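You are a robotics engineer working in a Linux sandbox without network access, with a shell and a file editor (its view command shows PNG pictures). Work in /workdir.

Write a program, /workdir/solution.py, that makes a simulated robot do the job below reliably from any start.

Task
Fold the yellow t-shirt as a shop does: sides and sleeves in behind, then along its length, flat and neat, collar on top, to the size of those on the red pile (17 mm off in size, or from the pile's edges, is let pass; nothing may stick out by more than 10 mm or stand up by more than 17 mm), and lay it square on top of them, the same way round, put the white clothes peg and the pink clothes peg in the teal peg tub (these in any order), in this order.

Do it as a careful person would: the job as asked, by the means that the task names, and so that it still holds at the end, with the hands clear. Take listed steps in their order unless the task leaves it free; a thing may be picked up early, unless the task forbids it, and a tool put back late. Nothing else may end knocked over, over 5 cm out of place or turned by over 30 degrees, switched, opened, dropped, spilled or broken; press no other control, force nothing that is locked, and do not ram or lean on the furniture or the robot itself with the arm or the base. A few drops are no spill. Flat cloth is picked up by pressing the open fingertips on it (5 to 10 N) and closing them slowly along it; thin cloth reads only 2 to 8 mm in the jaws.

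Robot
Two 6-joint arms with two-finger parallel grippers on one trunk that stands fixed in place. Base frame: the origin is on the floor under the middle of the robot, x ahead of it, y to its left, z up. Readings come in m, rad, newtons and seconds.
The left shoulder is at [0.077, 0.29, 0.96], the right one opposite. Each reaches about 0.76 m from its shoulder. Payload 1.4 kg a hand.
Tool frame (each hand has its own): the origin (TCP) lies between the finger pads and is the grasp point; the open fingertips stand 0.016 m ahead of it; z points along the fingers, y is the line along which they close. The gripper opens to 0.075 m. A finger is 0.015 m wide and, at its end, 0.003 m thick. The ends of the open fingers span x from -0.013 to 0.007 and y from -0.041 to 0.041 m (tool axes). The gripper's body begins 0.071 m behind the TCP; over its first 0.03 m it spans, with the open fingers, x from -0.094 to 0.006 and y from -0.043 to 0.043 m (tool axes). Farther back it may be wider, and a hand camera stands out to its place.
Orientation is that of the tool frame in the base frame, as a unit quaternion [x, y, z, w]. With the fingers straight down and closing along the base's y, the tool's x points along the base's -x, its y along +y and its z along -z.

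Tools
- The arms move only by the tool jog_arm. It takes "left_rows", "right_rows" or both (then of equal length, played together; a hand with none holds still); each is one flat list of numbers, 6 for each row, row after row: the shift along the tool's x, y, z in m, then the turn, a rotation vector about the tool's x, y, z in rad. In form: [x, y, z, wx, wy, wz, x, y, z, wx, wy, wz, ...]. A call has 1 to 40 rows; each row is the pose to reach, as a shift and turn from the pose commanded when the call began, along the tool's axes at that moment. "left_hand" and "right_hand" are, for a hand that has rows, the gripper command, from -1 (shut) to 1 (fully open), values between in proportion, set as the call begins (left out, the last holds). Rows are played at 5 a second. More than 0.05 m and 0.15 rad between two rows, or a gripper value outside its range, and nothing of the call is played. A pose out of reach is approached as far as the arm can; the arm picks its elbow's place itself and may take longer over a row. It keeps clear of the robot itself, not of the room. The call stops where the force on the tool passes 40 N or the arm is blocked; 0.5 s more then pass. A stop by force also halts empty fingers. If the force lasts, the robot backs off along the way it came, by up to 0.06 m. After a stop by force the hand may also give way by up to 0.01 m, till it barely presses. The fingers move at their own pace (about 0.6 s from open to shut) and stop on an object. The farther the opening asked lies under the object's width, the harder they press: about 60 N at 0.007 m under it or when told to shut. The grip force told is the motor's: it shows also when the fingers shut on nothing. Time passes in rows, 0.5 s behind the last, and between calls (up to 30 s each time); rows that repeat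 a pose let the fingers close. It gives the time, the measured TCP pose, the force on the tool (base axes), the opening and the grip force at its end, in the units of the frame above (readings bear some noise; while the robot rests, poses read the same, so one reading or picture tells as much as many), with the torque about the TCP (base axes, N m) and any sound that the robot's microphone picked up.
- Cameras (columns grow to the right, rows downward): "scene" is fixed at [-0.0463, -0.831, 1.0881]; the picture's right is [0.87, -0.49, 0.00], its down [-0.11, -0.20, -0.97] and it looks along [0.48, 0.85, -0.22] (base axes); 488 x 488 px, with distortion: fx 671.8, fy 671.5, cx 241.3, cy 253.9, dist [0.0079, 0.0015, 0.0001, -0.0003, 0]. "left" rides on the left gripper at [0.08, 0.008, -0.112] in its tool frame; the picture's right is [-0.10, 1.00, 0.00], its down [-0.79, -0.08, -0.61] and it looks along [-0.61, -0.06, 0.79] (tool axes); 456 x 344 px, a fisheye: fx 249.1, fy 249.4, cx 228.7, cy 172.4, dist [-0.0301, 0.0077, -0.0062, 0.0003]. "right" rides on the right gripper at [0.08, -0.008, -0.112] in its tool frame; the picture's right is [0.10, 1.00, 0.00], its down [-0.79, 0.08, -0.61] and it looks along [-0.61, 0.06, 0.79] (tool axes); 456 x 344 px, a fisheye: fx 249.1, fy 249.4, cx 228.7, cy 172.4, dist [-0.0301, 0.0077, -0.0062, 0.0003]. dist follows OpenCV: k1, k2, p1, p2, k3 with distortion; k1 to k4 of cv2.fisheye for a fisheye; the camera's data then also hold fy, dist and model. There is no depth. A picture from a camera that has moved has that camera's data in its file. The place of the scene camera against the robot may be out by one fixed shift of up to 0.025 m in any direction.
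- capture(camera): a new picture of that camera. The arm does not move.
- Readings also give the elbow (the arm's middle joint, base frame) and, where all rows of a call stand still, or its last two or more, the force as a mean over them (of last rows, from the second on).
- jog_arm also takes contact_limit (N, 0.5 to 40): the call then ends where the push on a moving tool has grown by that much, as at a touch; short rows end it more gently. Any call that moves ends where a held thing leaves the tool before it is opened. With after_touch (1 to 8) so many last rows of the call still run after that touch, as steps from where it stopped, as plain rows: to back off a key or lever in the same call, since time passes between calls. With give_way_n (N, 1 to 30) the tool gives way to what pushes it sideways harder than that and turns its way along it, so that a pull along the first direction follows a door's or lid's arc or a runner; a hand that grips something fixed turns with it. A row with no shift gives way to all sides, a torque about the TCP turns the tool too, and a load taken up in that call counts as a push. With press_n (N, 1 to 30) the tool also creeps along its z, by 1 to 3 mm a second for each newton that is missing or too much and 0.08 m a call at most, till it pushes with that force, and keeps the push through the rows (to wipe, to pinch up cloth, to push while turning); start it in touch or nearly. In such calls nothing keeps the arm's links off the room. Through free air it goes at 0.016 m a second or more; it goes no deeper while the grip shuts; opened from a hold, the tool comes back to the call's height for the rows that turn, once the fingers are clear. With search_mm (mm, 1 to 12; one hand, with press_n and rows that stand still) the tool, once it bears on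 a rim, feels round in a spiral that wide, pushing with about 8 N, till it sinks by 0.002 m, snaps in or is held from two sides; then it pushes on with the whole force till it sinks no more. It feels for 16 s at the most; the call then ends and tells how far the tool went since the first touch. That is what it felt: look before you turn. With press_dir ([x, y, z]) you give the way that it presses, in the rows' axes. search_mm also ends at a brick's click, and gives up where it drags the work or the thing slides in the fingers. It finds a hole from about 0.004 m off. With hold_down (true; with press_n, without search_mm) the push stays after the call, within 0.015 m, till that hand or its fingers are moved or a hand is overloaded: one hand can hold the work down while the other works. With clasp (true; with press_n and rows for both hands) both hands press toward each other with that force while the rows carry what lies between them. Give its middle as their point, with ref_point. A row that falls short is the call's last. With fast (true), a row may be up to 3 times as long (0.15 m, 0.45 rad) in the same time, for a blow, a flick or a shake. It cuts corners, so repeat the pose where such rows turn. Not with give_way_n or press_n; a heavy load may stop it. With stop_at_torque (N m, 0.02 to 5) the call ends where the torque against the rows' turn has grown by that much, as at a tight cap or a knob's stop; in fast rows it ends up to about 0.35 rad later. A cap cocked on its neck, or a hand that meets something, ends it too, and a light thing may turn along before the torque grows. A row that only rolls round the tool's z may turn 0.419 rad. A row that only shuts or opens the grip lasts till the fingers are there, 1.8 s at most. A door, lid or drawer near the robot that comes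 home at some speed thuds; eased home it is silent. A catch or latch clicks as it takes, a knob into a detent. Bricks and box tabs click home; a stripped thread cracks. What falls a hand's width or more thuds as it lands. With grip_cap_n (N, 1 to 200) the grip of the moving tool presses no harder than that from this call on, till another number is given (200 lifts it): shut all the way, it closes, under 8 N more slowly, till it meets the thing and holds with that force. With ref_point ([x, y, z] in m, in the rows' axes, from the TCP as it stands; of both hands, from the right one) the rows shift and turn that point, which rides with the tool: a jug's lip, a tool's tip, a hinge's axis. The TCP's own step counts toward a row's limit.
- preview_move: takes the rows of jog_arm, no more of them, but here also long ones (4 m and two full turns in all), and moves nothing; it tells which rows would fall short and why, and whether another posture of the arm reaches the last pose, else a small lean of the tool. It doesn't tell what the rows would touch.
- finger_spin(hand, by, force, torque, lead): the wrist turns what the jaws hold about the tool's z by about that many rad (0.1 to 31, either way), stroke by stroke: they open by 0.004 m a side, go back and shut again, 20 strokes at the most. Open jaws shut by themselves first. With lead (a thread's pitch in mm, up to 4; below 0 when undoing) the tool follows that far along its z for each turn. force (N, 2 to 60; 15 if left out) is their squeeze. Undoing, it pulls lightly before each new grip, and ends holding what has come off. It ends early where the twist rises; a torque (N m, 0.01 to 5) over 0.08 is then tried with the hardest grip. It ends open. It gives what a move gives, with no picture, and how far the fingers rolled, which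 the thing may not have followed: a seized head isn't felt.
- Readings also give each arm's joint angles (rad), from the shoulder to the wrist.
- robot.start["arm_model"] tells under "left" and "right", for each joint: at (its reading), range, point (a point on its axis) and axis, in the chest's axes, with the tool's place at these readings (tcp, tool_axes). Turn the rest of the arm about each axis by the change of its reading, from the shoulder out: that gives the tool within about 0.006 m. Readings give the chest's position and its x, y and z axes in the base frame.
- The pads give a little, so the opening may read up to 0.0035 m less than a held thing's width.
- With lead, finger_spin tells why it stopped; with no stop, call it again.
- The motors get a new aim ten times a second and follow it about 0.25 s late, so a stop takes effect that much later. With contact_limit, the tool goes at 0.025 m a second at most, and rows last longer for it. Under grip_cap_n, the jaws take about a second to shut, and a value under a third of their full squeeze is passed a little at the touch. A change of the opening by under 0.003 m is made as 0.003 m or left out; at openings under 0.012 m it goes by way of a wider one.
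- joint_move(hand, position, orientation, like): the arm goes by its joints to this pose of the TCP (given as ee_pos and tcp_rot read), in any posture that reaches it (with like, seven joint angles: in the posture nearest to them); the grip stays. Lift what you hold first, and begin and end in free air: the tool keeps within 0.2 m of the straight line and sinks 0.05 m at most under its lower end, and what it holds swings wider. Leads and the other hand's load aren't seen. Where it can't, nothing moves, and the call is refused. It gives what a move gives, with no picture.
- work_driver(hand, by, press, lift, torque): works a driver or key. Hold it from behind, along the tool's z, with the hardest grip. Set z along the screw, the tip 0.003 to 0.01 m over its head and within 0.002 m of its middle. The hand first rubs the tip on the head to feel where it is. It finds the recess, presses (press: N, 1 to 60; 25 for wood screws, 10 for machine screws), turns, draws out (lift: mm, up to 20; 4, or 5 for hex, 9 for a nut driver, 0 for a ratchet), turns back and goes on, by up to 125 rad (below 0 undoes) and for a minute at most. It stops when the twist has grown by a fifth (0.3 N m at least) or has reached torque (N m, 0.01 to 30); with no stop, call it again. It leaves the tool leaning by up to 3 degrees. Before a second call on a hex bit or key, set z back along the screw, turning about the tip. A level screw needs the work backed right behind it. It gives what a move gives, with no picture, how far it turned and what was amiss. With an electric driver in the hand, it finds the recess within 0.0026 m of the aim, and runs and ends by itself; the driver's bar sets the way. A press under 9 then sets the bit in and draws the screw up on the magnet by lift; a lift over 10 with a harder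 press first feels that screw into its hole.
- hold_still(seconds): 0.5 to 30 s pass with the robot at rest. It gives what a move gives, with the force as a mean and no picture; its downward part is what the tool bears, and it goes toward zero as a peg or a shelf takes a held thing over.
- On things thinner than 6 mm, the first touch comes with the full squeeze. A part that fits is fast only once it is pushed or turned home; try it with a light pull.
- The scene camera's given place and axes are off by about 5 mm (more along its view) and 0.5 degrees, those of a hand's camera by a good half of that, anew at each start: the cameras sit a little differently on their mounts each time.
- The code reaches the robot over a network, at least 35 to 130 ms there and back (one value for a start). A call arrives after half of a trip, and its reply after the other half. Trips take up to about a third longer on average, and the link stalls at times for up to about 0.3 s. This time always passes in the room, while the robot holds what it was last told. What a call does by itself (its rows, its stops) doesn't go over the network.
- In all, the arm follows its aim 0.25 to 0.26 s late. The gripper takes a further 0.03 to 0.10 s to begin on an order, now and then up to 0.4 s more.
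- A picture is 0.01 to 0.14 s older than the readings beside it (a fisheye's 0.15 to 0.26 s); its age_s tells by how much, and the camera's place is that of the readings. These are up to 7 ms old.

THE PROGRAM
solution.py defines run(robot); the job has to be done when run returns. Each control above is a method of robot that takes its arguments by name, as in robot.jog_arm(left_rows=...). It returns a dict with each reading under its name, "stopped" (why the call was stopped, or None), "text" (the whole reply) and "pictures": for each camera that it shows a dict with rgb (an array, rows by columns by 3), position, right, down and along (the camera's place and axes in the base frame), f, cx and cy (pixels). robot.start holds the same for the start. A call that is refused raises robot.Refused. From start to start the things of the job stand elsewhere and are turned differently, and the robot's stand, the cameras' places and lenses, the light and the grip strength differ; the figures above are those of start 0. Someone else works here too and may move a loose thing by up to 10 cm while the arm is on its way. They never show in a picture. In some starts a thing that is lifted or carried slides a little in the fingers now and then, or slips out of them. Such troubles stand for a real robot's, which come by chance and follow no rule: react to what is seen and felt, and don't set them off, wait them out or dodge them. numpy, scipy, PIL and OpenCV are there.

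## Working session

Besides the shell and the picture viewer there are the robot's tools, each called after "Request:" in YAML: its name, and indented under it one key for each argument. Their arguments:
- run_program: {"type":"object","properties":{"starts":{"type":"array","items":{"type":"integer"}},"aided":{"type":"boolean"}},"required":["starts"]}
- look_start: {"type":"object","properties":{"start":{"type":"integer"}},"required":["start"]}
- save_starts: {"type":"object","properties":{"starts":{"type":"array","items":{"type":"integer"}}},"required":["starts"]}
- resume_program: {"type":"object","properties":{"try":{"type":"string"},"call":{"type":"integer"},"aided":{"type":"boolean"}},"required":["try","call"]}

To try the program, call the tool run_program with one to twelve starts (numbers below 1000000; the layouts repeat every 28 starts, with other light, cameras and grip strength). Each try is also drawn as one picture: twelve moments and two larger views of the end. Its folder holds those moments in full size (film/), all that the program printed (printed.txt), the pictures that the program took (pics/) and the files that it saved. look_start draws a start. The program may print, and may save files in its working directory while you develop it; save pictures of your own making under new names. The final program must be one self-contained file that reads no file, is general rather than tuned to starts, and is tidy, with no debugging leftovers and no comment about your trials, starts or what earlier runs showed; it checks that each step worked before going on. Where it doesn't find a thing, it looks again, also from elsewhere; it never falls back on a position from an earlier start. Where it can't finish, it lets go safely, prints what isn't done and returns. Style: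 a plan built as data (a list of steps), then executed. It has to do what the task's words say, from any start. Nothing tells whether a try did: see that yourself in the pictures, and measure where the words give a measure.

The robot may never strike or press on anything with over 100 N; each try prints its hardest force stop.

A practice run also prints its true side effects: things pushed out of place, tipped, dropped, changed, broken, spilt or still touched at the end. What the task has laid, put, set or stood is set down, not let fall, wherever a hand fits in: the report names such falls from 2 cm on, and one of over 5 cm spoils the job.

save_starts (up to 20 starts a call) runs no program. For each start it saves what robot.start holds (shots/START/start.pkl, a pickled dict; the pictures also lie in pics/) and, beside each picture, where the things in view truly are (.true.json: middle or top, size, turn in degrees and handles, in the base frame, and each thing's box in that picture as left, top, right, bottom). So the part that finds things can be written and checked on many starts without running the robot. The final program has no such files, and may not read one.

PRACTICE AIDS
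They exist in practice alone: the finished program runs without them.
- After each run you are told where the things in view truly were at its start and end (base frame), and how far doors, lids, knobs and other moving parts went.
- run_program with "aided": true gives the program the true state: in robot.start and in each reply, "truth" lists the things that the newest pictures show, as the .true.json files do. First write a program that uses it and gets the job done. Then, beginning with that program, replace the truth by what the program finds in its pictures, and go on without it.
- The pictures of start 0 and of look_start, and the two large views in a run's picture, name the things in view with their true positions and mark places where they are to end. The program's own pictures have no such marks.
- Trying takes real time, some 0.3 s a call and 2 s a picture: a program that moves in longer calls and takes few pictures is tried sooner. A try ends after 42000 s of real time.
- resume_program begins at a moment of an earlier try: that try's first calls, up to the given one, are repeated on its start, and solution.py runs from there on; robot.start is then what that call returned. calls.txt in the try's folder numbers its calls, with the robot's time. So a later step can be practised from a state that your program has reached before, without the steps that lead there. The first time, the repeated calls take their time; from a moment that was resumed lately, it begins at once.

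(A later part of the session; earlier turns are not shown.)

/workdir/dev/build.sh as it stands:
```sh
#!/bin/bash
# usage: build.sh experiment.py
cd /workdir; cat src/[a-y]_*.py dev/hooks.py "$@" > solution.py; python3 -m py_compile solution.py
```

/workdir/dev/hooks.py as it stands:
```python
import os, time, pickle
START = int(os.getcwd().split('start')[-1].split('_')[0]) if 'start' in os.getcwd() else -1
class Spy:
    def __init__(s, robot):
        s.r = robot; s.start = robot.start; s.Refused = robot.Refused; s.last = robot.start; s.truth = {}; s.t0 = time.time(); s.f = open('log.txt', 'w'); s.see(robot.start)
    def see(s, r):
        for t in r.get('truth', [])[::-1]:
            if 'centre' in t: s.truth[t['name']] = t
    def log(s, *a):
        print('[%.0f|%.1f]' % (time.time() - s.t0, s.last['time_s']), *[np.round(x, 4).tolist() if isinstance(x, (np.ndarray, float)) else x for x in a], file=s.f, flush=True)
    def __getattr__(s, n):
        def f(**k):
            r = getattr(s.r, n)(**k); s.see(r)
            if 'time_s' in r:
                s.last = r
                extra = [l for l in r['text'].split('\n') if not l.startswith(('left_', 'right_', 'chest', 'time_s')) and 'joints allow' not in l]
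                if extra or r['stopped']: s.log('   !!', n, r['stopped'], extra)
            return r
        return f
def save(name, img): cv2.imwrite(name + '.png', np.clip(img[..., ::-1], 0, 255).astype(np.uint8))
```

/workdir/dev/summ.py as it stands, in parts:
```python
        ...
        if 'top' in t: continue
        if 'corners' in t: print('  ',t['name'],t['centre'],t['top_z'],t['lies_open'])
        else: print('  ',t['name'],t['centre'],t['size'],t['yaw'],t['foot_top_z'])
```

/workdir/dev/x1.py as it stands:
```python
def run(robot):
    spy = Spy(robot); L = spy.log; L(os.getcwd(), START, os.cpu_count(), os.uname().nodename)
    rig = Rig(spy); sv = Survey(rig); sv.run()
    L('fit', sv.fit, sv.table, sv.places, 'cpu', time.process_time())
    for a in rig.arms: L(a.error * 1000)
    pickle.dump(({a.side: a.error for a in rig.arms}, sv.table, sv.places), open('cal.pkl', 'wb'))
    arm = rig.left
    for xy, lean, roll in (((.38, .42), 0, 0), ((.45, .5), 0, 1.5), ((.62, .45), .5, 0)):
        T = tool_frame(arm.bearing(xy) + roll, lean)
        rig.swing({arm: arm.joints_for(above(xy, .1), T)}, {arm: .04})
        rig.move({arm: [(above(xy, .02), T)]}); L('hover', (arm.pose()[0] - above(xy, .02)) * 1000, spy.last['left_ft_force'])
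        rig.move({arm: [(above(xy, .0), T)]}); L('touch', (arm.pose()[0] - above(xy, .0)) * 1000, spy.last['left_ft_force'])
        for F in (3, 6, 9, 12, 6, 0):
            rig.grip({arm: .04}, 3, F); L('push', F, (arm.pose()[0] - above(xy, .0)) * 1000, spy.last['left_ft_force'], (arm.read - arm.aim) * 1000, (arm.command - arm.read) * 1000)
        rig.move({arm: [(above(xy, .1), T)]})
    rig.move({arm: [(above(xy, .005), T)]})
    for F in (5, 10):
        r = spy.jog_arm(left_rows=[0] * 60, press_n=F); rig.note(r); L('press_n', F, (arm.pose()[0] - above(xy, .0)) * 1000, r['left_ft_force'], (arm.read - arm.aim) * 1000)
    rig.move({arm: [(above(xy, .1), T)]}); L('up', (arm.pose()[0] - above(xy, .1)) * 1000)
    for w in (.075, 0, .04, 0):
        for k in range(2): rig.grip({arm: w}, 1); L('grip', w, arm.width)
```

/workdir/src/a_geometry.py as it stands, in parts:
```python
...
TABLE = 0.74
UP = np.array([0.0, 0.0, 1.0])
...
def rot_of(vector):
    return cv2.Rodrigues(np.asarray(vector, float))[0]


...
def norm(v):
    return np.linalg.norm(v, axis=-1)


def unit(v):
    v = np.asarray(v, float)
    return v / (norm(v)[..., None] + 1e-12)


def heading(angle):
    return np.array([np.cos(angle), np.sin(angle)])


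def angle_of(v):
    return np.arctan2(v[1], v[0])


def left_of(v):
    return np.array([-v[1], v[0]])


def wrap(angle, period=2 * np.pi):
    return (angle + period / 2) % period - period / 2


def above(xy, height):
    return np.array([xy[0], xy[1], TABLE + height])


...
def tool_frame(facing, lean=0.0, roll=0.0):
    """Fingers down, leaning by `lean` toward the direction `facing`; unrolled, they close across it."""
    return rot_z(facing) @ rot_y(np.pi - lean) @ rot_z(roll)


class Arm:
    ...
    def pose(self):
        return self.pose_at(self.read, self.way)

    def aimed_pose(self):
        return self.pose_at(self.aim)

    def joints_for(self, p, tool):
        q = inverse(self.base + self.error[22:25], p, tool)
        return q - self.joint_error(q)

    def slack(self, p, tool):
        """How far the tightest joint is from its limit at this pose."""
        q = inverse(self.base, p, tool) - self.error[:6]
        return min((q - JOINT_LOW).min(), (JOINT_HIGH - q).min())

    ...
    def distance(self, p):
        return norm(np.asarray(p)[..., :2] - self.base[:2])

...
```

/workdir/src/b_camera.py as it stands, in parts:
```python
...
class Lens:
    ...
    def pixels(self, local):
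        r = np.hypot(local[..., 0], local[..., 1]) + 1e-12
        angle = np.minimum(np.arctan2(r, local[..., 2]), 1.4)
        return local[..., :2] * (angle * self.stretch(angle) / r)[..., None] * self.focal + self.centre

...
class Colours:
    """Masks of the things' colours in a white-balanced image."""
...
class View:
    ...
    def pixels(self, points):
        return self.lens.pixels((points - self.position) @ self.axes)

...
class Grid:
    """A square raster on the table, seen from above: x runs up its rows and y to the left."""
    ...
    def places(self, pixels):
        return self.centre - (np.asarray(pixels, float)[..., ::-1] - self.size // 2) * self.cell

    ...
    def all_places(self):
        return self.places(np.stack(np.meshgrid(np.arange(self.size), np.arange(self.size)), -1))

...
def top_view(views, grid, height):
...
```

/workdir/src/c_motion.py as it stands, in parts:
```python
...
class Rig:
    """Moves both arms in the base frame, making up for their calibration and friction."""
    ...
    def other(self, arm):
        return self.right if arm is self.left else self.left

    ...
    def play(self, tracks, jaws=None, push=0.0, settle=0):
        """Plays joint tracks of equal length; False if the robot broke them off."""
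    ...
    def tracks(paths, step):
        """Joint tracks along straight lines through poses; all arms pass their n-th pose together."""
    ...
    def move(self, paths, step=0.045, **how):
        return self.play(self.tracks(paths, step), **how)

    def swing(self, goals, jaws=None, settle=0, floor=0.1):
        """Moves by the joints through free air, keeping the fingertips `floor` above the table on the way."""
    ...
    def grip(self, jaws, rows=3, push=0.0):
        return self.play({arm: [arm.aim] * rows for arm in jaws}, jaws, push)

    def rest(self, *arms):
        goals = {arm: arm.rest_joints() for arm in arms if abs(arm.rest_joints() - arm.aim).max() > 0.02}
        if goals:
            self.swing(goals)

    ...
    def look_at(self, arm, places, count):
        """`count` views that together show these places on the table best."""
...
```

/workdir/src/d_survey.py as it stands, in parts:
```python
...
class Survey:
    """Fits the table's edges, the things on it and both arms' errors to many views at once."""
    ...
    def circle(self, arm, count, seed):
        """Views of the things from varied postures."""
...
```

```bash
cd /workdir; cat runs/006_start3/log.txt; head -4 runs/006_start10/log.txt; head -4 runs/006_start23/log.txt; grep -h 'push 9' runs/006_start*/log.txt
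```

```text
[0|0.0] /workdir/runs/006_start3 3 2 vm
[80|95.4] fit 0.4126 [0.0203, 0.2674, -0.4969, 0.9763, 0.0081] {'white peg': array([ 0.33610131, -0.12536014]), 'pink peg': array([ 0.38809559, -0.23659164]), 'tub': array([ 0.38558821, -0.34684224]), 'pile': array([ 0.59744577, -0.27919967])} cpu 1.9808
[80|95.4] [10.5848, -4.0981, -3.4507, 22.1215, -30.605, 33.3689, 2.02, 1.5547, -0.8031, 2.9558, -0.969, 0.3033, 0.8254, 0.3381, 1.3704, 0.2655, -0.8907, -0.4717, -0.2334, 0.3955, -0.4204, -1.4632, 2.6887, 1.0762, -4.1402]
[80|95.4] [29.7454, -7.2582, -2.5478, -57.5439, 17.1764, 100.858, 2.1872, 4.2316, -4.5272, -2.0177, -6.8452, 0.354, 1.1307, -0.275, 1.2507, 0.1821, -1.5933, 0.1766, 0.5191, -0.6182, -0.7388, 0.2045, -2.6887, -1.0762, -2.2594]
[82|98.3] hover [0.0519, 3.5156, 1.2254] [-1.6, 0.0, 1.6]
[82|99.0] touch [-1.6986, 0.7975, -0.3392] [-0.5, 0.8, 1.5]
[83|100.2] push 3 [-3.2332, 0.2155, -2.9222] [-1.4, 0.3, 3.5] [2.9802, 1.6794, 13.8994, -11.5132, 1.1913, 2.535] [-6.9802, 21.4788, 1.9242, -7.9348, 4.6934, -9.1214]
[84|101.4] push 6 [-3.5318, 0.4921, -3.5991] [-1.6, 0.1, 5.6] [2.9802, 3.6794, 13.8994, -12.5132, -0.8087, 2.535] [-6.9802, 31.6371, 7.7478, -18.3829, 4.578, -8.7078]
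[84|102.5] push 9 [-3.3457, 0.007, -3.5954] [-0.7, -0.3, 8.8] [-1.0198, 3.6794, 13.8994, -12.5132, -5.8087, 0.535] [-2.9802, 43.7954, 13.5714, -29.8309, 7.4626, -6.2942]
[85|103.7] push 12 [-3.2778, 0.0324, -4.3181] [0.0, 1.2, 12.2] [-1.0198, 5.6794, 13.8994, -14.5132, -5.8087, 0.535] [-2.9802, 53.9536, 19.3951, -39.2789, 5.3473, -5.8805]
[86|104.8] push 6 [-3.3457, 0.007, -3.5954] [-2.0, 0.3, 6.1] [-1.0198, 3.6794, 13.8994, -12.5132, -5.8087, 0.535] [-2.9802, 31.6371, 7.7478, -18.3829, 9.578, -6.7078]
[86|106.0] push 0 [-3.039, -0.556, -2.6859] [0.7, 0.8, 1.0] [-1.0198, 1.6794, 12.8994, -9.5132, -2.8087, -1.465] [-2.9802, 9.3206, -2.8994, 1.5132, 10.8087, -5.535]
[89|109.6] hover [1.3236, 1.3377, 2.1562] [0.0, 0.6, 1.2]
[89|110.4] touch [0.1708, 0.5699, 0.6432] [-0.7, -1.0, 2.1]
[90|111.5] push 3 [-2.3564, -1.4577, -4.296] [0.7, 1.5, 4.2] [1.3717, 9.7778, 2.5764, 0.0684, 1.1913, -2.9927] [2.6283, 16.9864, 15.5877, -8.0448, -7.9293, -3.6378]
[90|112.7] push 6 [-3.797, -0.4979, -4.8755] [0.8, 0.9, 6.3] [3.3717, 9.7778, 4.5764, 0.0684, -2.8087, -2.9927] [0.6283, 32.7506, 21.7519, -8.0212, -18.6674, -3.2684]
[91|113.8] push 9 [-3.5689, 0.0858, -4.9831] [1.6, 1.2, 8.7] [3.3717, 9.7778, 4.5764, -1.9316, -4.8087, -2.9927] [0.6283, 48.5149, 29.916, -5.9976, -31.4054, -2.899]
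[92|115.0] push 12 [-3.9382, -0.1544, -5.8031] [1.0, -0.7, 12.0] [3.3717, 11.7778, 4.5764, -1.9316, -4.8087, -2.9927] [0.6283, 62.2791, 38.0802, -5.974, -46.1435, -2.5295]
[93|116.1] push 6 [-3.797, -0.4979, -4.8755] [2.2, 1.2, 5.9] [3.3717, 9.7778, 4.5764, 0.0684, -2.8087, -2.9927] [0.6283, 32.7506, 21.7519, -8.0212, -18.6674, -3.2684]
[93|117.3] push 0 [-2.0863, -0.9071, -3.3433] [-0.6, -1.0, 1.1] [3.3717, 7.7778, 2.5764, 0.0684, 4.1913, -2.9927] [0.6283, 3.2222, 7.4236, -8.0684, 3.8087, -4.0073]
[96|121.0] hover [-0.6281, -1.5279, 2.1479] [1.3, 0.3, 1.9]
[96|121.7] touch [-1.0069, -1.6293, 2.8717] [4.1, 0.6, 0.7]
[97|122.9] push 3 [-3.3914, -1.6102, -3.1259] [-0.1, -1.2, 4.8] [-0.4776, -1.6599, 14.4012, -2.0664, 6.5035, 5.9404] [-3.5224, 33.7786, 7.8871, 21.3353, -0.9463, 1.6303]
[98|124.0] push 6 [-3.9929, -2.1105, -3.8412] [0.9, -0.7, 5.8] [-2.4776, -0.6599, 14.4012, -0.0664, 2.5035, 7.9404] [-1.5224, 53.8973, 20.1754, 46.6042, 1.2353, 0.201]
[99|125.2] push 9 [-4.685, -1.2147, -4.9424] [-0.8, 0.1, 9.0] [-2.4776, 1.3401, 14.4012, -0.0664, -2.4965, 10.9404] [-1.5224, 73.016, 32.4637, 73.8731, 4.4168, -2.2283]
[99|126.3] push 12 [-5.3372, -1.3879, -5.5693] [3.6, 0.6, 13.0] [-2.4776, 1.3401, 16.4012, -0.0664, -2.4965, 10.9404] [-1.5224, 94.1347, 42.752, 101.142, 2.5984, -1.6576]
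[100|127.5] push 6 [-3.4905, -2.0832, -3.6779] [-2.0, -1.1, 8.7] [-4.4776, -0.6599, 14.4012, -2.0664, -2.4965, 10.9404] [0.4776, 53.8973, 20.1754, 48.6042, 6.2353, -2.799]
[101|128.6] push 0 [-2.5255, -2.2516, -2.4956] [-0.6, -0.1, 4.2] [-4.4776, -1.6599, 12.4012, -2.0664, -0.4965, 9.9404] [0.4776, 12.6599, -2.4012, -5.9336, 7.8721, -2.9404]
[104|133.5] press_n 5 [-0.3534, -1.4305, -3.3209] [-10.0, -2.1, 4.9] [-2.4776, 43.2243, -60.2284, 46.6769, 4.5035, 9.9404]
[106|136.0] press_n 10 [0.1602, -1.0991, -4.1566] [-13.9, -3.5, 11.1] [-2.4776, 80.2243, -139.2284, 114.6769, 2.5035, 5.9404]
[107|137.2] up [14.0998, 2.6013, -30.9599]
[107|138.1] grip 0.075 0.0749
[108|138.9] grip 0.075 0.0749
[108|140.0] grip 0 0.0
[109|140.8] grip 0 0.0
[109|141.8] grip 0.04 0.04
[110|142.5] grip 0.04 0.04
[110|143.4] grip 0 0.0
[111|144.2] grip 0 0.0
[0|0.0] /workdir/runs/006_start10 10 2 vm
[80|95.0] fit 0.4585 [0.0274, 0.2159, -0.3951, 0.922, 0.0048] {'white peg': array([ 0.40917221, -0.06235096]), 'pink peg': array([ 0.27593124, -0.08893517]), 'tub': array([ 0.28690405, -0.31056405]), 'pile': array([ 0.51828978, -0.22474435])} cpu 1.9799
[80|95.0] [22.4756, 4.043, -5.9587, 30.5143, -10.6125, 87.5999, 2.7085, 2.7595, -6.3498, 0.9262, -8.3281, 0.8551, 0.8988, 0.2245, 1.3925, 0.1795, -2.3638, -1.8329, -1.8527, -0.2869, -0.669, -1.7578, 3.8103, 1.4225, -5.1453]
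[80|95.0] [34.6795, -17.5571, 5.4201, -75.0988, 3.8223, 60.6478, -3.8192, -2.3632, -2.8608, -4.0473, -2.997, 1.1132, 2.3236, 1.5234, 1.955, -0.1734, -2.0504, -0.686, 0.0057, -0.3125, -0.5103, 0.2506, -3.8104, -1.4225, -1.747]
[0|0.0] /workdir/runs/006_start23 23 2 vm
[82|98.2] fit 0.3605 [0.0164, 0.2615, -0.4985, 0.9671, 0.0065] {'white peg': array([ 0.39263671, -0.1859074 ]), 'pink peg': array([ 0.34139697, -0.3349437 ]), 'tub': array([ 0.46451556, -0.40719415]), 'pile': array([ 0.6082324 , -0.20284747])} cpu 2.0186
[82|98.2] [-3.0575, -4.2086, -2.6363, 23.4334, -60.87, 0.7382, 2.2701, 0.9945, -2.6964, -3.8269, -5.8476, -0.191, 1.3853, 0.6452, 0.9349, 0.2063, -0.7975, -1.4392, -0.2999, 0.5743, 0.0551, -0.443, 0.9659, 0.5113, -2.1323]
[82|98.2] [17.546, -0.7573, -5.7975, -16.6003, -0.1755, 26.6645, 0.5017, 2.0925, -3.999, -2.3365, -2.4976, -0.26, 0.4895, 0.6261, 0.8214, -0.0763, -1.8376, 0.168, -1.3943, -0.6692, -0.123, -0.5282, -0.966, -0.5113, -3.9905]
[85|102.1] push 9 [-5.0346, -1.4974, -7.4173] [-1.0, 1.3, 6.4] [-1.3107, 15.2644, 18.2285, -18.2127, 0.1839, -3.4157] [-2.6893, 32.4108, 9.7777, -20.7068, 2.6148, -3.0383]
[91|113.5] push 9 [-7.0076, -2.3962, -8.2834] [-1.2, -2.2, 7.9] [2.5382, 13.5939, 16.6939, -4.5943, -8.8161, -2.4861] [1.4618, 45.1611, 18.5454, 2.076, -24.352, -2.9681]
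[99|125.1] push 9 [-8.6741, -3.9171, -10.366] [-3.3, -0.1, 8.3] [-4.5012, 7.8287, 23.6031, 2.5552, 3.5371, 6.2465] [0.5012, 66.7382, 23.6977, 74.529, -0.6763, 2.8994]
[86|105.8] push 9 [-1.9268, -0.5644, -3.2847] [-1.8, -1.2, 9.5] [-0.4653, 5.291, 10.514, -11.7064, -1.0736, -3.899] [-3.5347, 42.6304, 17.2807, -28.8059, -0.9459, -0.6918]
[93|117.9] push 9 [-5.6649, 0.0671, -4.6397] [-2.2, -1.7, 10.0] [6.7724, 1.1329, 22.1935, -12.9176, -3.0736, 0.4194] [-2.7724, 57.4591, 12.51, 5.7686, -37.8415, -5.7256]
[101|130.2] push 9 [-0.0464, -2.6458, -5.8299] [1.1, -0.2, 7.6] [-4.3106, 14.5856, -3.6332, -3.087, 4.1471, 6.1422] [0.3106, 60.2381, 50.889, 79.0067, -5.1699, 2.9428]
[84|102.5] push 9 [-3.3457, 0.007, -3.5954] [-0.7, -0.3, 8.8] [-1.0198, 3.6794, 13.8994, -12.5132, -5.8087, 0.535] [-2.9802, 43.7954, 13.5714, -29.8309, 7.4626, -6.2942]
[91|113.8] push 9 [-3.5689, 0.0858, -4.9831] [1.6, 1.2, 8.7] [3.3717, 9.7778, 4.5764, -1.9316, -4.8087, -2.9927] [0.6283, 48.5149, 29.916, -5.9976, -31.4054, -2.899]
[99|125.2] push 9 [-4.685, -1.2147, -4.9424] [-0.8, 0.1, 9.0] [-2.4776, 1.3401, 14.4012, -0.0664, -2.4965, 10.9404] [-1.5224, 73.016, 32.4637, 73.8731, 4.4168, -2.2283]
```

```bash
cd /workdir
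cat > src/e_hands.py <<'E'
# ---------------------------------------------------------------- handling

def leaned(arm, p, tool, least=0.0):
    """The pose at p with the tool leaning outward as little as the arm needs."""
    axis = np.r_[-left_of(heading(arm.bearing(p))), 0]
    options = [rot_of(axis * lean) @ tool for lean in np.arange(least, 1.9, 0.04)]
    for option in options:
        if arm.slack(p, option) > 0.03:
            return p, option
    return p, max(options, key=lambda option: arm.slack(p, option))


def pinch_frame(arm, xy, closing=None, height=0.0):
    """A facing and lean that bring both fingertips onto the table, closing as nearly as may be along `closing`."""
    bearing = arm.bearing(xy)
    wanted = 0.0 if closing is None else wrap(angle_of(closing) + np.pi / 2 - bearing, np.pi)
    for share in np.linspace(1, 0, 9):
        for lean in np.arange(0, 0.63, 0.04):
            tool = tool_frame(bearing + share * wanted, lean)
            if min(arm.slack(above(xy, height + h), tool) for h in (0.0, 0.05)) > 0.04:
                return bearing + share * wanted, lean
    return None


E
cat > dev/xlib.py <<'E'
class X:
    def __init__(s, robot):
        s.spy = Spy(robot); s.L = s.spy.log; s.rig = Rig(s.spy); s.sv = Survey(s.rig); s.sv.run(); s.n = 0
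        s.L('fit', s.sv.fit, s.sv.table); s.store = []
        T = s.spy.truth
        if T:
            A = np.array([T[k]['centre'][:2] for k in ('white clothes peg', 'pink clothes peg', 'teal peg tub')]); B = np.array([s.sv.places[k] for k in ('white peg', 'pink peg', 'tub')])
            s.shift = (B - A).mean(0)
        s.facing = {}
    def keys(s):
        t = s.spy.truth['yellow t-shirt']; return np.array(t['own_corners'] + [t['neck'], t['centre']]) + np.r_[s.shift, -TABLE]
    def look(s, centre=None, half=.27, count=2, arm=None):
        rig = s.rig; arm = arm or rig.left; rig.rest(rig.other(arm))
        c = s.keys()[5, :2] if centre is None else centre
        pts = Grid(c, half, half / 3).all_places().reshape(-1, 2); pts = pts[norm(pts - c) < half * 1.15]
        views = rig.look_at(arm, pts, count); g = Grid(c, .38, .0015); img, _ = top_view(views, g, .005)
        s.mask = Colours(img).shirt; s.grid = g; K = s.keys(); s.n += 1
        s.store.append(dict(views=[(v.arm.side, v.rgb, v.position, v.axes, v.shut) for v in views], K=K, c=c)); pickle.dump(s.store, open('looks.pkl', 'wb'))
        for i, k in enumerate(K[:5]):
            u = tuple(g.pixels(k).astype(int)); cv2.circle(img, u, 3, (255, 0, 0), -1); cv2.putText(img, 'hHsSn'[i], u, 0, .6, (255, 0, 0), 1)
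        cv2.putText(img, '%d/%d %.2f' % (START, s.n, s.spy.truth['yellow t-shirt']['lies_open']), (5, 20), 0, .7, (255, 255, 255), 2)
        save('look%02d' % s.n, img); s.L('look', s.n, s.spy.truth['yellow t-shirt']['lies_open'], K)
    def pinch(s, goals, opening=.05, force=7, hover=.09):
        rig = s.rig; T = {}
        for a, (xy, closing) in goals.items():
            f = pinch_frame(a, xy, closing) or (a.bearing(xy), .66); T[a] = tool_frame(*f); s.facing[a] = f[0]
        rig.swing({a: a.joints_for(*leaned(a, above(goals[a][0], hover), T[a])) for a in goals}, {a: opening for a in goals})
        tr = rig.tracks({a: [(above(goals[a][0], -.003), T[a])] for a in goals}, .03); n = len(tr[a])
        rig.play({a: t + [t[-1]] for a, t in tr.items()}, push=np.r_[np.zeros(n), force])
        rig.grip({a: 0 for a in goals}, 3, force); s.L('pinched', [a.width for a in goals], [a.pose()[0].round(3).tolist() for a in goals])
    def at(s, a, xy, h, facing=None, least=0):
        return leaned(a, above(xy, h), tool_frame(s.facing[a] if facing is None else facing), least)
    def release(s, *arms):
        s.L('release', [a.width for a in arms])
        s.rig.move({a: [a.aimed_pose(), leaned(a, a.aimed_pose()[0] + UP * .1, a.aimed_pose()[1])] for a in arms}, .025, jaws={a: .05 for a in arms})
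    def hang_lay(s, a, p0, p1, H=.62, shake=1):
        rig = s.rig; p0 = np.array(p0); p1 = np.array(p1); xy = a.aimed_pose()[0][:2]
        rig.move({a: [s.at(a, xy, .1), s.at(a, (xy + p0) / 2, .35), s.at(a, p0, H, a.bearing(p0))]}, .08)
        if shake:
            d = left_of(heading(a.bearing(p0))) * .05
            rig.move({a: [s.at(a, p0 + d * k, H, a.bearing(p0)) for k in (1, -1, 1, -1, 0)]}, .1)
        s.spy.capture(camera='scene'); K = s.keys(); ln = H - K[:, 2].min(); s.L('hang', ln, a.width, K)
        e = p0 + unit(p1 - p0) * (ln + .03)
        rig.move({a: [s.at(a, p0 + (e - p0) * t, (ln - .03) * (1 - t) + .015, a.bearing(p0 + (e - p0) * t)) for t in np.linspace(0, 1, 6)]}, .06)
        s.release(a)
    def lay2(s, width, H=.5, x0=.66, x1=.28, y=.16, shake=1):
        rig = s.rig; l, r = rig.arms
        both = lambda x, h, w=width: {a: s.at(a, (x, y + a.sign * w / 2), h, a.bearing((x, y + a.sign * w / 2)) * .5) for a in rig.arms}
        def go(ps, step): rig.move({a: [p[a] for p in ps] for a in rig.arms}, step)
        go([{a: s.at(a, a.aimed_pose()[0], .12) for a in rig.arms}, both(.48, .3, width * .8), both(.5, H)], .07)
        if shake: go([both(.55, H), both(.45, H), both(.55, H), both(.45, H), both(.5, H)], .1)
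        s.spy.capture(camera='scene'); s.L('hang2', s.keys(), l.width, r.width, l.pose()[0], r.pose()[0], s.spy.last['left_ft_force'], s.spy.last['right_ft_force'])
        go([both(x0, .46)] + [both(x0 + (x1 - x0) * t, .36 * (1 - t) + .02) for t in np.linspace(0, 1, 5)], .06)
        s.release(l, r)
E
cat > dev/x2.py <<'E'
def run(robot):
    x = X(robot); rig = x.rig; l, r = rig.arms; mode = START // 28
    x.look(half=.15, count=1)
    def inner(i, d=.02):
        K = x.keys(); return K[i, :2] + unit(K[5, :2] - K[i, :2]) * d
    if mode % 3 == 0:
        x.pinch({l: (inner(4), None)}); x.hang_lay(l, (.68, .16), (.3, .16), shake=mode % 2); x.look()
    elif mode % 3 == 1:
        x.pinch({l: (inner(3), None)}); x.hang_lay(l, (.44, -.03), (.44, .5), shake=mode % 2); x.look()
    else:
        x.pinch({l: (inner(4), None)}); x.hang_lay(l, (.44, -.03), (.44, .5), shake=mode % 2); x.look()
        K = x.keys(); i = int(K[1, 1] < K[0, 1])
        x.pinch({l: (inner(i), None)}); x.hang_lay(l, (.44, -.03), (.44, .5), shake=mode % 2); x.look()
    for rep in range(2):
        K = x.keys(); pair = (2, 3) if mode < 6 else (0, 1)
        i, j = sorted(pair, key=lambda k: -K[k, 1]); a, b = inner(i), inner(j)
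        if norm(a - b) < .12 or r.distance(b) > .66:
            x.pinch({l: (b, None)}); rig.move({l: [x.at(l, b, .1), x.at(l, (.4, -.02), .1), x.at(l, (.4, -.02), .02)]}, .06); x.release(l); x.look(); a, b = inner(i), inner(j)
        x.pinch({l: (a, None), r: (b, None)}); x.lay2(.42 if mode < 6 else .28); x.look()
        if x.spy.truth['yellow t-shirt']['lies_open'] > .9 or time.time() - x.spy.t0 > 900: break
E
bash dev/build.sh dev/xlib.py dev/x2.py
cat > dev/sheet.py <<'E'
import sys,glob,cv2,numpy as np,re
# sheet.py 'glob' cols size
fs=sorted(sum([glob.glob('/workdir/'+g) for g in sys.argv[1].split(',')],[]),key=lambda f:[int(x) for x in re.findall(r'\d+',f)])
cols=int(sys.argv[2]);sz=int(sys.argv[3]); ims=[cv2.imread(f) for f in fs]; h=sz*ims[0].shape[0]//ims[0].shape[1]
ims=[cv2.resize(i,(sz,h),interpolation=cv2.INTER_AREA if sz<i.shape[1] else cv2.INTER_CUBIC) for i in ims]
while len(ims)%cols: ims.append(0*ims[0])
cv2.imwrite('/workdir/pics/tmp.png',np.vstack([np.hstack(ims[i:i+cols]) for i in range(0,len(ims),cols)]));print(len(fs))
E
```

```text
(no output)
```

Request:
run_program:
  starts: [10,38,66,94,122,150,178,206,234,262,290,318]
  aided: true

```text
start 10: the program ran to its end; ended at 188 s after 143 calls; force stops 0; side effects: none; picture: runs/007_start10/film.png
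truly, at the start (base frame, m): yellow t-shirt middle [0.532, 0.137, 0.766], its own corners (two of the hem, then the upper outer ends) [[0.55, 0.131, 0.741], [0.514, 0.187, 0.741], [0.491, 0.223, 0.745], [0.6, 0.065, 0.741]], the middle of its top edge [0.528, 0.252, 0.741], 24% lying open; white clothes peg middle [0.404, -0.076, 0.748], turned 179.0 degrees; teal peg tub top [0.277, -0.319, 0.744], turned -89.0 degrees; pink clothes peg middle [0.276, -0.098, 0.748], turned -15.0 degrees; teal peg tub middle [0.277, -0.319, 0.76], turned -89.0 degrees; folded red t-shirt middle [0.52, -0.238, 0.771], turned -77.0 degrees; folded red t-shirt middle [0.519, -0.229, 0.75], turned -80.0 degrees
truly, at the end (base frame, m): yellow t-shirt middle [0.413, -0.032, 0.762], its own corners (two of the hem, then the upper outer ends) [[0.546, 0.011, 0.742], [0.512, 0.048, 0.756], [0.391, 0.007, 0.747], [0.455, -0.023, 0.761]], the middle of its top edge [0.327, 0.039, 0.763], 25% lying open; teal peg tub top [0.277, -0.319, 0.744], turned -89.0 degrees; pink clothes peg middle [0.276, -0.098, 0.748], turned -15.0 degrees; teal peg tub middle [0.277, -0.319, 0.76], turned -89.0 degrees; folded red t-shirt middle [0.52, -0.238, 0.771], turned -77.0 degrees; folded red t-shirt middle [0.519, -0.229, 0.75], turned -80.0 degrees
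truly, parts that move: top dark chest of drawers dark drawer slides from 0 (shut) to 313 (open) mm: 0 at the start, 0 to 0 on the way, 0 at the end

start 38: the program ran to its end; ended at 173 s after 126 calls; force stops 0; side effects: none; picture: runs/007_start38/film.png
truly, at the start (base frame, m): yellow t-shirt middle [0.532, 0.137, 0.766], its own corners (two of the hem, then the upper outer ends) [[0.55, 0.131, 0.741], [0.514, 0.187, 0.741], [0.491, 0.223, 0.745], [0.6, 0.065, 0.741]], the middle of its top edge [0.528, 0.252, 0.741], 24% lying open; white clothes peg middle [0.404, -0.076, 0.748], turned 179.0 degrees; teal peg tub top [0.277, -0.319, 0.744], turned -89.0 degrees; pink clothes peg middle [0.276, -0.098, 0.748], turned -15.0 degrees; teal peg tub middle [0.277, -0.319, 0.76], turned -89.0 degrees; folded red t-shirt middle [0.52, -0.238, 0.771], turned -77.0 degrees; folded red t-shirt middle [0.519, -0.229, 0.75], turned -80.0 degrees
truly, at the end (base frame, m): yellow t-shirt middle [0.359, 0.185, 0.748], its own corners (two of the hem, then the upper outer ends) [[0.542, 0.323, 0.742], [0.534, 0.023, 0.742], [0.288, -0.042, 0.758], [0.264, 0.351, 0.745]], the middle of its top edge [0.358, 0.197, 0.746], 67% lying open; white clothes peg middle [0.404, -0.076, 0.748], turned 179.0 degrees; pink clothes peg middle [0.276, -0.098, 0.748], turned -15.0 degrees; folded red t-shirt middle [0.52, -0.238, 0.771], turned -77.0 degrees; folded red t-shirt middle [0.519, -0.229, 0.75], turned -80.0 degrees; teal peg tub middle [0.277, -0.319, 0.76], turned -89.0 degrees
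truly, parts that move: top dark chest of drawers dark drawer slides from 0 (shut) to 313 (open) mm: 0 at the start, 0 to 0 on the way, 0 at the end

start 66: the program ran to its end; ended at 206 s after 154 calls; force stops 1, the hardest at 74 N; side effects: none; picture: runs/007_start66/film.png
truly, at the start (base frame, m): yellow t-shirt middle [0.532, 0.137, 0.766], its own corners (two of the hem, then the upper outer ends) [[0.55, 0.131, 0.741], [0.514, 0.187, 0.741], [0.491, 0.223, 0.745], [0.6, 0.065, 0.741]], the middle of its top edge [0.528, 0.252, 0.741], 24% lying open; white clothes peg middle [0.404, -0.076, 0.748], turned 179.0 degrees; teal peg tub top [0.277, -0.319, 0.744], turned -89.0 degrees; pink clothes peg middle [0.276, -0.098, 0.748], turned -15.0 degrees; teal peg tub middle [0.277, -0.319, 0.76], turned -89.0 degrees; folded red t-shirt middle [0.52, -0.238, 0.771], turned -77.0 degrees; folded red t-shirt middle [0.519, -0.229, 0.75], turned -80.0 degrees
truly, at the end (base frame, m): yellow t-shirt middle [0.398, 0.021, 0.758], its own corners (two of the hem, then the upper outer ends) [[0.459, 0.259, 0.763], [0.274, 0.06, 0.77], [0.41, -0.068, 0.741], [0.455, -0.037, 0.773]], the middle of its top edge [0.451, -0.105, 0.783], 33% lying open; white clothes peg middle [0.401, -0.092, 0.748], turned 176.0 degrees; teal peg tub top [0.277, -0.319, 0.744], turned -89.0 degrees; pink clothes peg middle [0.276, -0.098, 0.748], turned -15.0 degrees; folded red t-shirt middle [0.52, -0.238, 0.771], turned -77.0 degrees; folded red t-shirt middle [0.519, -0.229, 0.75], turned -80.0 degrees; teal peg tub middle [0.277, -0.319, 0.76], turned -89.0 degrees
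truly, parts that move: top dark chest of drawers dark drawer slides from 0 (shut) to 313 (open) mm: 0 at the start, 0 to 0 on the way, 0 at the end

start 94: the program ran to its end; ended at 188 s after 144 calls; force stops 0; side effects: none; picture: runs/007_start94/film.png
truly, at the start (base frame, m): yellow t-shirt middle [0.532, 0.137, 0.766], its own corners (two of the hem, then the upper outer ends) [[0.55, 0.131, 0.741], [0.514, 0.187, 0.741], [0.491, 0.223, 0.745], [0.6, 0.065, 0.741]], the middle of its top edge [0.528, 0.252, 0.741], 24% lying open; white clothes peg middle [0.404, -0.076, 0.748], turned 179.0 degrees; teal peg tub top [0.277, -0.319, 0.744], turned -89.0 degrees; pink clothes peg middle [0.276, -0.098, 0.748], turned -15.0 degrees; teal peg tub middle [0.277, -0.319, 0.76], turned -89.0 degrees; folded red t-shirt middle [0.52, -0.238, 0.771], turned -77.0 degrees; folded red t-shirt middle [0.519, -0.229, 0.75], turned -80.0 degrees
truly, at the end (base frame, m): yellow t-shirt middle [0.399, -0.028, 0.76], its own corners (two of the hem, then the upper outer ends) [[0.533, 0.029, 0.742], [0.465, 0.068, 0.742], [0.451, 0.06, 0.745], [0.394, -0.03, 0.745]], the middle of its top edge [0.333, 0.052, 0.756], 28% lying open; white clothes peg middle [0.397, -0.092, 0.748], turned 180.0 degrees; teal peg tub top [0.277, -0.319, 0.744], turned -89.0 degrees; pink clothes peg middle [0.276, -0.098, 0.748], turned -15.0 degrees; teal peg tub middle [0.277, -0.319, 0.76], turned -89.0 degrees
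truly, parts that move: top dark chest of drawers dark drawer slides from 0 (shut) to 313 (open) mm: 0 at the start, 0 to 0 on the way, 0 at the end

start 122: the program ran to its end; ended at 171 s after 125 calls; force stops 0; side effects: none; picture: runs/007_start122/film.png
truly, at the start (base frame, m): yellow t-shirt middle [0.532, 0.137, 0.766], its own corners (two of the hem, then the upper outer ends) [[0.55, 0.131, 0.741], [0.514, 0.187, 0.741], [0.491, 0.223, 0.745], [0.6, 0.065, 0.741]], the middle of its top edge [0.528, 0.252, 0.741], 24% lying open; white clothes peg middle [0.404, -0.076, 0.748], turned 179.0 degrees; teal peg tub top [0.277, -0.319, 0.744], turned -89.0 degrees; pink clothes peg middle [0.276, -0.098, 0.748], turned -15.0 degrees; teal peg tub middle [0.277, -0.319, 0.76], turned -89.0 degrees; folded red t-shirt middle [0.52, -0.238, 0.771], turned -77.0 degrees; folded red t-shirt middle [0.519, -0.229, 0.75], turned -80.0 degrees
truly, at the end (base frame, m): yellow t-shirt middle [0.311, 0.103, 0.752], its own corners (two of the hem, then the upper outer ends) [[0.368, 0.084, 0.742], [0.278, -0.084, 0.742], [0.278, -0.069, 0.764], [0.273, 0.334, 0.757]], the middle of its top edge [0.375, 0.147, 0.773], 36% lying open; white clothes peg middle [0.404, -0.076, 0.748], turned 179.0 degrees; teal peg tub top [0.277, -0.319, 0.744], turned -89.0 degrees; pink clothes peg middle [0.273, -0.105, 0.748], turned -9.0 degrees; teal peg tub middle [0.277, -0.319, 0.76], turned -89.0 degrees; folded red t-shirt middle [0.52, -0.238, 0.771], turned -77.0 degrees; folded red t-shirt middle [0.519, -0.229, 0.75], turned -80.0 degrees
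truly, parts that move: top dark chest of drawers dark drawer slides from 0 (shut) to 313 (open) mm: 0 at the start, 0 to 0 on the way, 0 at the end

start 150: the program ran to its end; ended at 188 s after 138 calls; force stops 0; side effects: none; picture: runs/007_start150/film.png
truly, at the start (base frame, m): yellow t-shirt middle [0.532, 0.137, 0.766], its own corners (two of the hem, then the upper outer ends) [[0.55, 0.131, 0.741], [0.514, 0.187, 0.741], [0.491, 0.223, 0.745], [0.6, 0.065, 0.741]], the middle of its top edge [0.528, 0.252, 0.741], 24% lying open; white clothes peg middle [0.404, -0.076, 0.748], turned 179.0 degrees; teal peg tub top [0.277, -0.319, 0.744], turned -89.0 degrees; pink clothes peg middle [0.276, -0.098, 0.748], turned -15.0 degrees; teal peg tub middle [0.277, -0.319, 0.76], turned -89.0 degrees; folded red t-shirt middle [0.52, -0.238, 0.771], turned -77.0 degrees; folded red t-shirt middle [0.519, -0.229, 0.75], turned -80.0 degrees
truly, at the end (base frame, m): yellow t-shirt middle [0.347, 0.18, 0.747], its own corners (two of the hem, then the upper outer ends) [[0.57, 0.294, 0.744], [0.499, -0.021, 0.747], [0.298, -0.034, 0.746], [0.23, 0.397, 0.75]], the middle of its top edge [0.339, 0.216, 0.753], 70% lying open; white clothes peg middle [0.404, -0.076, 0.748], turned 179.0 degrees; pink clothes peg middle [0.276, -0.098, 0.748], turned -15.0 degrees
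truly, parts that move: top dark chest of drawers dark drawer slides from 0 (shut) to 313 (open) mm: 0 at the start, 0 to 0 on the way, 0 at the end

start 178: the program ran to its end; ended at 190 s after 143 calls; force stops 0; side effects: none; picture: runs/007_start178/film.png
truly, at the start (base frame, m): yellow t-shirt middle [0.532, 0.137, 0.766], its own corners (two of the hem, then the upper outer ends) [[0.55, 0.131, 0.741], [0.514, 0.187, 0.741], [0.491, 0.223, 0.745], [0.6, 0.065, 0.741]], the middle of its top edge [0.528, 0.252, 0.741], 24% lying open; white clothes peg middle [0.404, -0.076, 0.748], turned 179.0 degrees; teal peg tub top [0.277, -0.319, 0.744], turned -89.0 degrees; pink clothes peg middle [0.276, -0.098, 0.748], turned -15.0 degrees; teal peg tub middle [0.277, -0.319, 0.76], turned -89.0 degrees; folded red t-shirt middle [0.52, -0.238, 0.771], turned -77.0 degrees; folded red t-shirt middle [0.519, -0.229, 0.75], turned -80.0 degrees
truly, at the end (base frame, m): yellow t-shirt middle [0.397, 0.089, 0.76], its own corners (two of the hem, then the upper outer ends) [[0.397, -0.045, 0.744], [0.465, -0.059, 0.744], [0.396, 0.129, 0.741], [0.515, 0.143, 0.742]], the middle of its top edge [0.339, 0.198, 0.746], 29% lying open; white clothes peg middle [0.404, -0.076, 0.748], turned 179.0 degrees; pink clothes peg middle [0.276, -0.098, 0.748], turned -15.0 degrees; teal peg tub middle [0.277, -0.319, 0.76], turned -89.0 degrees
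truly, parts that move: top dark chest of drawers dark drawer slides from 0 (shut) to 313 (open) mm: 0 at the start, 0 to 0 on the way, 0 at the end

start 206: the program ran to its end; ended at 156 s after 126 calls; force stops 0; side effects: none; picture: runs/007_start206/film.png
truly, at the start (base frame, m): yellow t-shirt middle [0.532, 0.137, 0.766], its own corners (two of the hem, then the upper outer ends) [[0.55, 0.131, 0.741], [0.514, 0.187, 0.741], [0.491, 0.223, 0.745], [0.6, 0.065, 0.741]], the middle of its top edge [0.528, 0.252, 0.741], 24% lying open; white clothes peg middle [0.404, -0.076, 0.748], turned 179.0 degrees; teal peg tub top [0.277, -0.319, 0.744], turned -89.0 degrees; pink clothes peg middle [0.276, -0.098, 0.748], turned -15.0 degrees; teal peg tub middle [0.277, -0.319, 0.76], turned -89.0 degrees; folded red t-shirt middle [0.52, -0.238, 0.771], turned -77.0 degrees; folded red t-shirt middle [0.519, -0.229, 0.75], turned -80.0 degrees
truly, at the end (base frame, m): yellow t-shirt middle [0.433, 0.226, 0.753], its own corners (two of the hem, then the upper outer ends) [[0.376, 0.167, 0.756], [0.312, 0.041, 0.742], [0.486, 0.048, 0.743], [0.464, 0.41, 0.75]], the middle of its top edge [0.557, 0.25, 0.753], 46% lying open; white clothes peg middle [0.404, -0.076, 0.748], turned 179.0 degrees; pink clothes peg middle [0.276, -0.098, 0.748], turned -15.0 degrees; teal peg tub middle [0.277, -0.319, 0.76], turned -89.0 degrees
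truly, parts that move: top dark chest of drawers dark drawer slides from 0 (shut) to 313 (open) mm: 0 at the start, 0 to 0 on the way, 0 at the end

start 234: the program ran to its end; ended at 173 s after 132 calls; force stops 1, the hardest at 45 N; side effects: none; picture: runs/007_start234/film.png
truly, at the start (base frame, m): yellow t-shirt middle [0.532, 0.137, 0.766], its own corners (two of the hem, then the upper outer ends) [[0.55, 0.131, 0.741], [0.514, 0.187, 0.741], [0.491, 0.223, 0.745], [0.6, 0.065, 0.741]], the middle of its top edge [0.528, 0.252, 0.741], 24% lying open; white clothes peg middle [0.404, -0.076, 0.748], turned 179.0 degrees; teal peg tub top [0.277, -0.319, 0.744], turned -89.0 degrees; pink clothes peg middle [0.276, -0.098, 0.748], turned -15.0 degrees; teal peg tub middle [0.277, -0.319, 0.76], turned -89.0 degrees; folded red t-shirt middle [0.52, -0.238, 0.771], turned -77.0 degrees; folded red t-shirt middle [0.519, -0.229, 0.75], turned -80.0 degrees
truly, at the end (base frame, m): yellow t-shirt middle [0.353, 0.061, 0.758], its own corners (two of the hem, then the upper outer ends) [[0.238, 0.28, 0.758], [0.223, -0.017, 0.756], [0.475, 0.004, 0.741], [0.349, -0.053, 0.748]], the middle of its top edge [0.377, 0.014, 0.802], 35% lying open; white clothes peg middle [0.404, -0.076, 0.748], turned 179.0 degrees; teal peg tub top [0.277, -0.319, 0.744], turned -89.0 degrees; pink clothes peg middle [0.276, -0.098, 0.748], turned -15.0 degrees; folded red t-shirt middle [0.52, -0.238, 0.771], turned -77.0 degrees; folded red t-shirt middle [0.519, -0.229, 0.75], turned -80.0 degrees; teal peg tub middle [0.277, -0.319, 0.76], turned -89.0 degrees
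truly, parts that move: top dark chest of drawers dark drawer slides from 0 (shut) to 313 (open) mm: 0 at the start, 0 to 0 on the way, 0 at the end

start 262: the program ran to its end; ended at 173 s after 135 calls; force stops 0; side effects: none; picture: runs/007_start262/film.png
truly, at the start (base frame, m): yellow t-shirt middle [0.532, 0.137, 0.766], its own corners (two of the hem, then the upper outer ends) [[0.55, 0.131, 0.741], [0.514, 0.187, 0.741], [0.491, 0.223, 0.745], [0.6, 0.065, 0.741]], the middle of its top edge [0.528, 0.252, 0.741], 24% lying open; white clothes peg middle [0.404, -0.076, 0.748], turned 179.0 degrees; teal peg tub top [0.277, -0.319, 0.744], turned -89.0 degrees; pink clothes peg middle [0.276, -0.098, 0.748], turned -15.0 degrees; teal peg tub middle [0.277, -0.319, 0.76], turned -89.0 degrees; folded red t-shirt middle [0.52, -0.238, 0.771], turned -77.0 degrees; folded red t-shirt middle [0.519, -0.229, 0.75], turned -80.0 degrees
truly, at the end (base frame, m): yellow t-shirt middle [0.417, 0.091, 0.758], its own corners (two of the hem, then the upper outer ends) [[0.382, -0.048, 0.742], [0.526, -0.062, 0.747], [0.424, 0.12, 0.741], [0.526, 0.134, 0.741]], the middle of its top edge [0.332, 0.204, 0.747], 31% lying open; white clothes peg middle [0.404, -0.076, 0.748], turned 179.0 degrees; teal peg tub top [0.277, -0.319, 0.744], turned -89.0 degrees; pink clothes peg middle [0.276, -0.098, 0.748], turned -15.0 degrees; teal peg tub middle [0.277, -0.319, 0.76], turned -89.0 degrees
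truly, parts that move: top dark chest of drawers dark drawer slides from 0 (shut) to 313 (open) mm: 0 at the start, 0 to 0 on the way, 0 at the end

start 290: the program ran to its end; ended at 187 s after 143 calls; force stops 0; side effects: none; picture: runs/007_start290/film.png
truly, at the start (base frame, m): yellow t-shirt middle [0.532, 0.137, 0.766], its own corners (two of the hem, then the upper outer ends) [[0.55, 0.131, 0.741], [0.514, 0.187, 0.741], [0.491, 0.223, 0.745], [0.6, 0.065, 0.741]], the middle of its top edge [0.528, 0.252, 0.741], 24% lying open; white clothes peg middle [0.404, -0.076, 0.748], turned 179.0 degrees; teal peg tub top [0.277, -0.319, 0.744], turned -89.0 degrees; pink clothes peg middle [0.276, -0.098, 0.748], turned -15.0 degrees; teal peg tub middle [0.277, -0.319, 0.76], turned -89.0 degrees; folded red t-shirt middle [0.52, -0.238, 0.771], turned -77.0 degrees; folded red t-shirt middle [0.519, -0.229, 0.75], turned -80.0 degrees
truly, at the end (base frame, m): yellow t-shirt middle [0.414, 0.097, 0.753], its own corners (two of the hem, then the upper outer ends) [[0.393, 0.031, 0.762], [0.392, -0.051, 0.746], [0.428, -0.102, 0.763], [0.448, 0.295, 0.765]], the middle of its top edge [0.541, 0.115, 0.743], 46% lying open; white clothes peg middle [0.405, -0.077, 0.748], turned 176.0 degrees; teal peg tub top [0.277, -0.319, 0.744], turned -89.0 degrees; pink clothes peg middle [0.276, -0.098, 0.748], turned -15.0 degrees; teal peg tub middle [0.277, -0.319, 0.76], turned -89.0 degrees
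truly, parts that move: top dark chest of drawers dark drawer slides from 0 (shut) to 313 (open) mm: 0 at the start, 0 to 0 on the way, 0 at the end

start 318: the program ran to its end; ended at 183 s after 134 calls; force stops 0; side effects: none; picture: runs/007_start318/film.png
truly, at the start (base frame, m): yellow t-shirt middle [0.532, 0.137, 0.766], its own corners (two of the hem, then the upper outer ends) [[0.55, 0.131, 0.741], [0.514, 0.187, 0.741], [0.491, 0.223, 0.745], [0.6, 0.065, 0.741]], the middle of its top edge [0.528, 0.252, 0.741], 24% lying open; white clothes peg middle [0.404, -0.076, 0.748], turned 179.0 degrees; teal peg tub top [0.277, -0.319, 0.744], turned -89.0 degrees; pink clothes peg middle [0.276, -0.098, 0.748], turned -15.0 degrees; teal peg tub middle [0.277, -0.319, 0.76], turned -89.0 degrees; folded red t-shirt middle [0.52, -0.238, 0.771], turned -77.0 degrees; folded red t-shirt middle [0.519, -0.229, 0.75], turned -80.0 degrees
truly, at the end (base frame, m): yellow t-shirt middle [0.307, 0.175, 0.76], its own corners (two of the hem, then the upper outer ends) [[0.27, 0.317, 0.775], [0.263, 0.033, 0.776], [0.459, 0.075, 0.741], [0.311, 0.337, 0.751]], the middle of its top edge [0.369, 0.107, 0.742], 31% lying open; white clothes peg middle [0.404, -0.076, 0.748], turned -180.0 degrees; teal peg tub top [0.277, -0.319, 0.744], turned -89.0 degrees; pink clothes peg middle [0.276, -0.098, 0.748], turned -15.0 degrees; teal peg tub middle [0.277, -0.319, 0.76], turned -89.0 degrees
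```

```bash
cd /workdir; cut -c1-260 runs/007_start38/log.txt; for d in runs/007_*; do echo $d $(grep -o 'fit [0-9.]*' $d/log.txt) $(head -1 $d/log.txt | cut -d' ' -f1) $(tail -1 $d/log.txt | cut -d' ' -f1); done; grep -h '!!' runs/007_*/log.txt | cut -c1-200 | head; python3 dev/sheet.py 'runs/007_start38/look*.png,runs/007_start150/look*.png,runs/007_start206/look0[234].png' 4 490
```

```text
[89|98.6] fit 0.4247 [0.028, 0.2162, -0.3966, 0.9251, 0.0057]
[92|101.6] look 1 0.24 [[0.5558, 0.1413, 0.001], [0.5198, 0.1973, 0.001], [0.4968, 0.2333, 0.005], [0.6058, 0.0753, 0.001], [0.5338, 0.2623, 0.001], [0.5378, 0.1473, 0.026]]
[167|106.8] pinched [0.0047] [[0.592, 0.096, 0.735]]
[299|110.9] hang 0.429 0.0047 [[0.4408, -0.1127, 0.351], [0.3998, 0.0403, 0.191], [0.4808, -0.0627, 0.196], [0.4448, -0.0557, 0.628], [0.4738, -0.1097, 0.422], [0.4438, -0.0387, 0.405]]
[417|114.5] release [0.0047]
[462|120.8] look 2 0.45 [[0.5118, 0.1783, 0.012], [0.2988, 0.0563, 0.013], [0.4478, 0.0513, 0.006], [0.4778, 0.4213, 0.019], [0.5448, 0.2393, 0.002], [0.4268, 0.2293, 0.014]]
[619|131.4] pinched [0.0037, 0.0047] [[0.473, 0.395, 0.735], [0.442, 0.079, 0.741]]
[677|135.3] hang2 [[0.4918, 0.2653, 0.172], [0.5208, -0.0167, 0.22], [0.4918, -0.0257, 0.483], [0.4608, 0.3363, 0.449], [0.5398, 0.1593, 0.541], [0.5058, 0.1543, 0.405]] 0.0037 0.0047 [0.5042, 0.3288, 1.2386] [0.4885, -0.0167, 1.2381] [-4.3, -6.1, -6.9] [-5.4,
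[730|139.0] release [0.0037, 0.0047]
[748|147.2] look 3 0.72 [[0.5808, 0.3223, 0.002], [0.5548, 0.0133, 0.012], [0.2738, -0.0297, 0.012], [0.2668, 0.3573, 0.001], [0.3568, 0.1863, 0.006], [0.3688, 0.1813, 0.007]]
[908|157.4] pinched [0.0074, 0.0062] [[0.277, 0.328, 0.739], [0.275, -0.005, 0.74]]
[996|161.5] hang2 [[0.5418, 0.3273, 0.266], [0.5168, 0.0303, 0.25], [0.4748, -0.0397, 0.481], [0.4968, 0.3213, 0.491], [0.5098, 0.1653, 0.552], [0.5108, 0.1703, 0.446]] 0.0074 0.0053 [0.4997, 0.3295, 1.24] [0.4878, -0.0199, 1.2334] [-5.3, -6.8, -7.7] [-8.2, 2.
[1053|165.1] release [0.0074, 0.0053]
[1074|173.1] look 4 0.67 [[0.5478, 0.3333, 0.002], [0.5398, 0.0333, 0.002], [0.2938, -0.0317, 0.018], [0.2698, 0.3613, 0.005], [0.3638, 0.2073, 0.006], [0.3648, 0.1953, 0.008]]
runs/007_start10 fit 0.4482 [85|95.6] [748|188.0]
runs/007_start122 fit 0.4217 [91|99.6] [973|170.6]
runs/007_start150 fit 0.4815 [88|96.4] [996|187.6]
runs/007_start178 fit 0.4273 [89|97.7] [654|189.7]
runs/007_start206 fit 0.4221 [86|94.9] [381|156.1]
runs/007_start234 fit 0.4071 [87|94.6] [908|172.9]
runs/007_start262 fit 0.4264 [87|94.6] [604|172.5]
runs/007_start290 fit 0.4291 [89|99.4] [661|186.7]
runs/007_start318 fit 0.5191 [87|94.8] [1061|183.0]
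runs/007_start38 fit 0.4247 [89|98.6] [1074|173.1]
runs/007_start66 fit 0.4733 [90|96.1] [852|205.7]
runs/007_start94 fit 0.4756 [88|96.0] [741|187.6]
[538|133.0]    !! jog_arm None ['left hand out of reach, approached as far as the arm can: row 7 (row 7: the arm would meet the other arm; short by 0.012 m and 0.175 rad)', 'right hand out of reach, a
[538|133.7]    !! jog_arm stopped in row 1 (left hand): the arm was blocked (forearm on the other arm); the commanded pose is now the measured one ['left hand out of reach, approached as far as the ar
[539|134.9]    !! jog_arm None ['stops so far: 1']
[541|137.9]    !! jog_arm None ['stops so far: 1']
[542|139.4]    !! jog_arm None ['stops so far: 1']
[550|143.0]    !! jog_arm None ['stops so far: 1']
[574|144.6]    !! jog_arm None ['stops so far: 1']
[577|146.9]    !! jog_arm None ['stops so far: 1']
[579|149.3]    !! jog_arm None ['stops so far: 1']
[581|152.3]    !! jog_arm None ['stops so far: 1']
12
```

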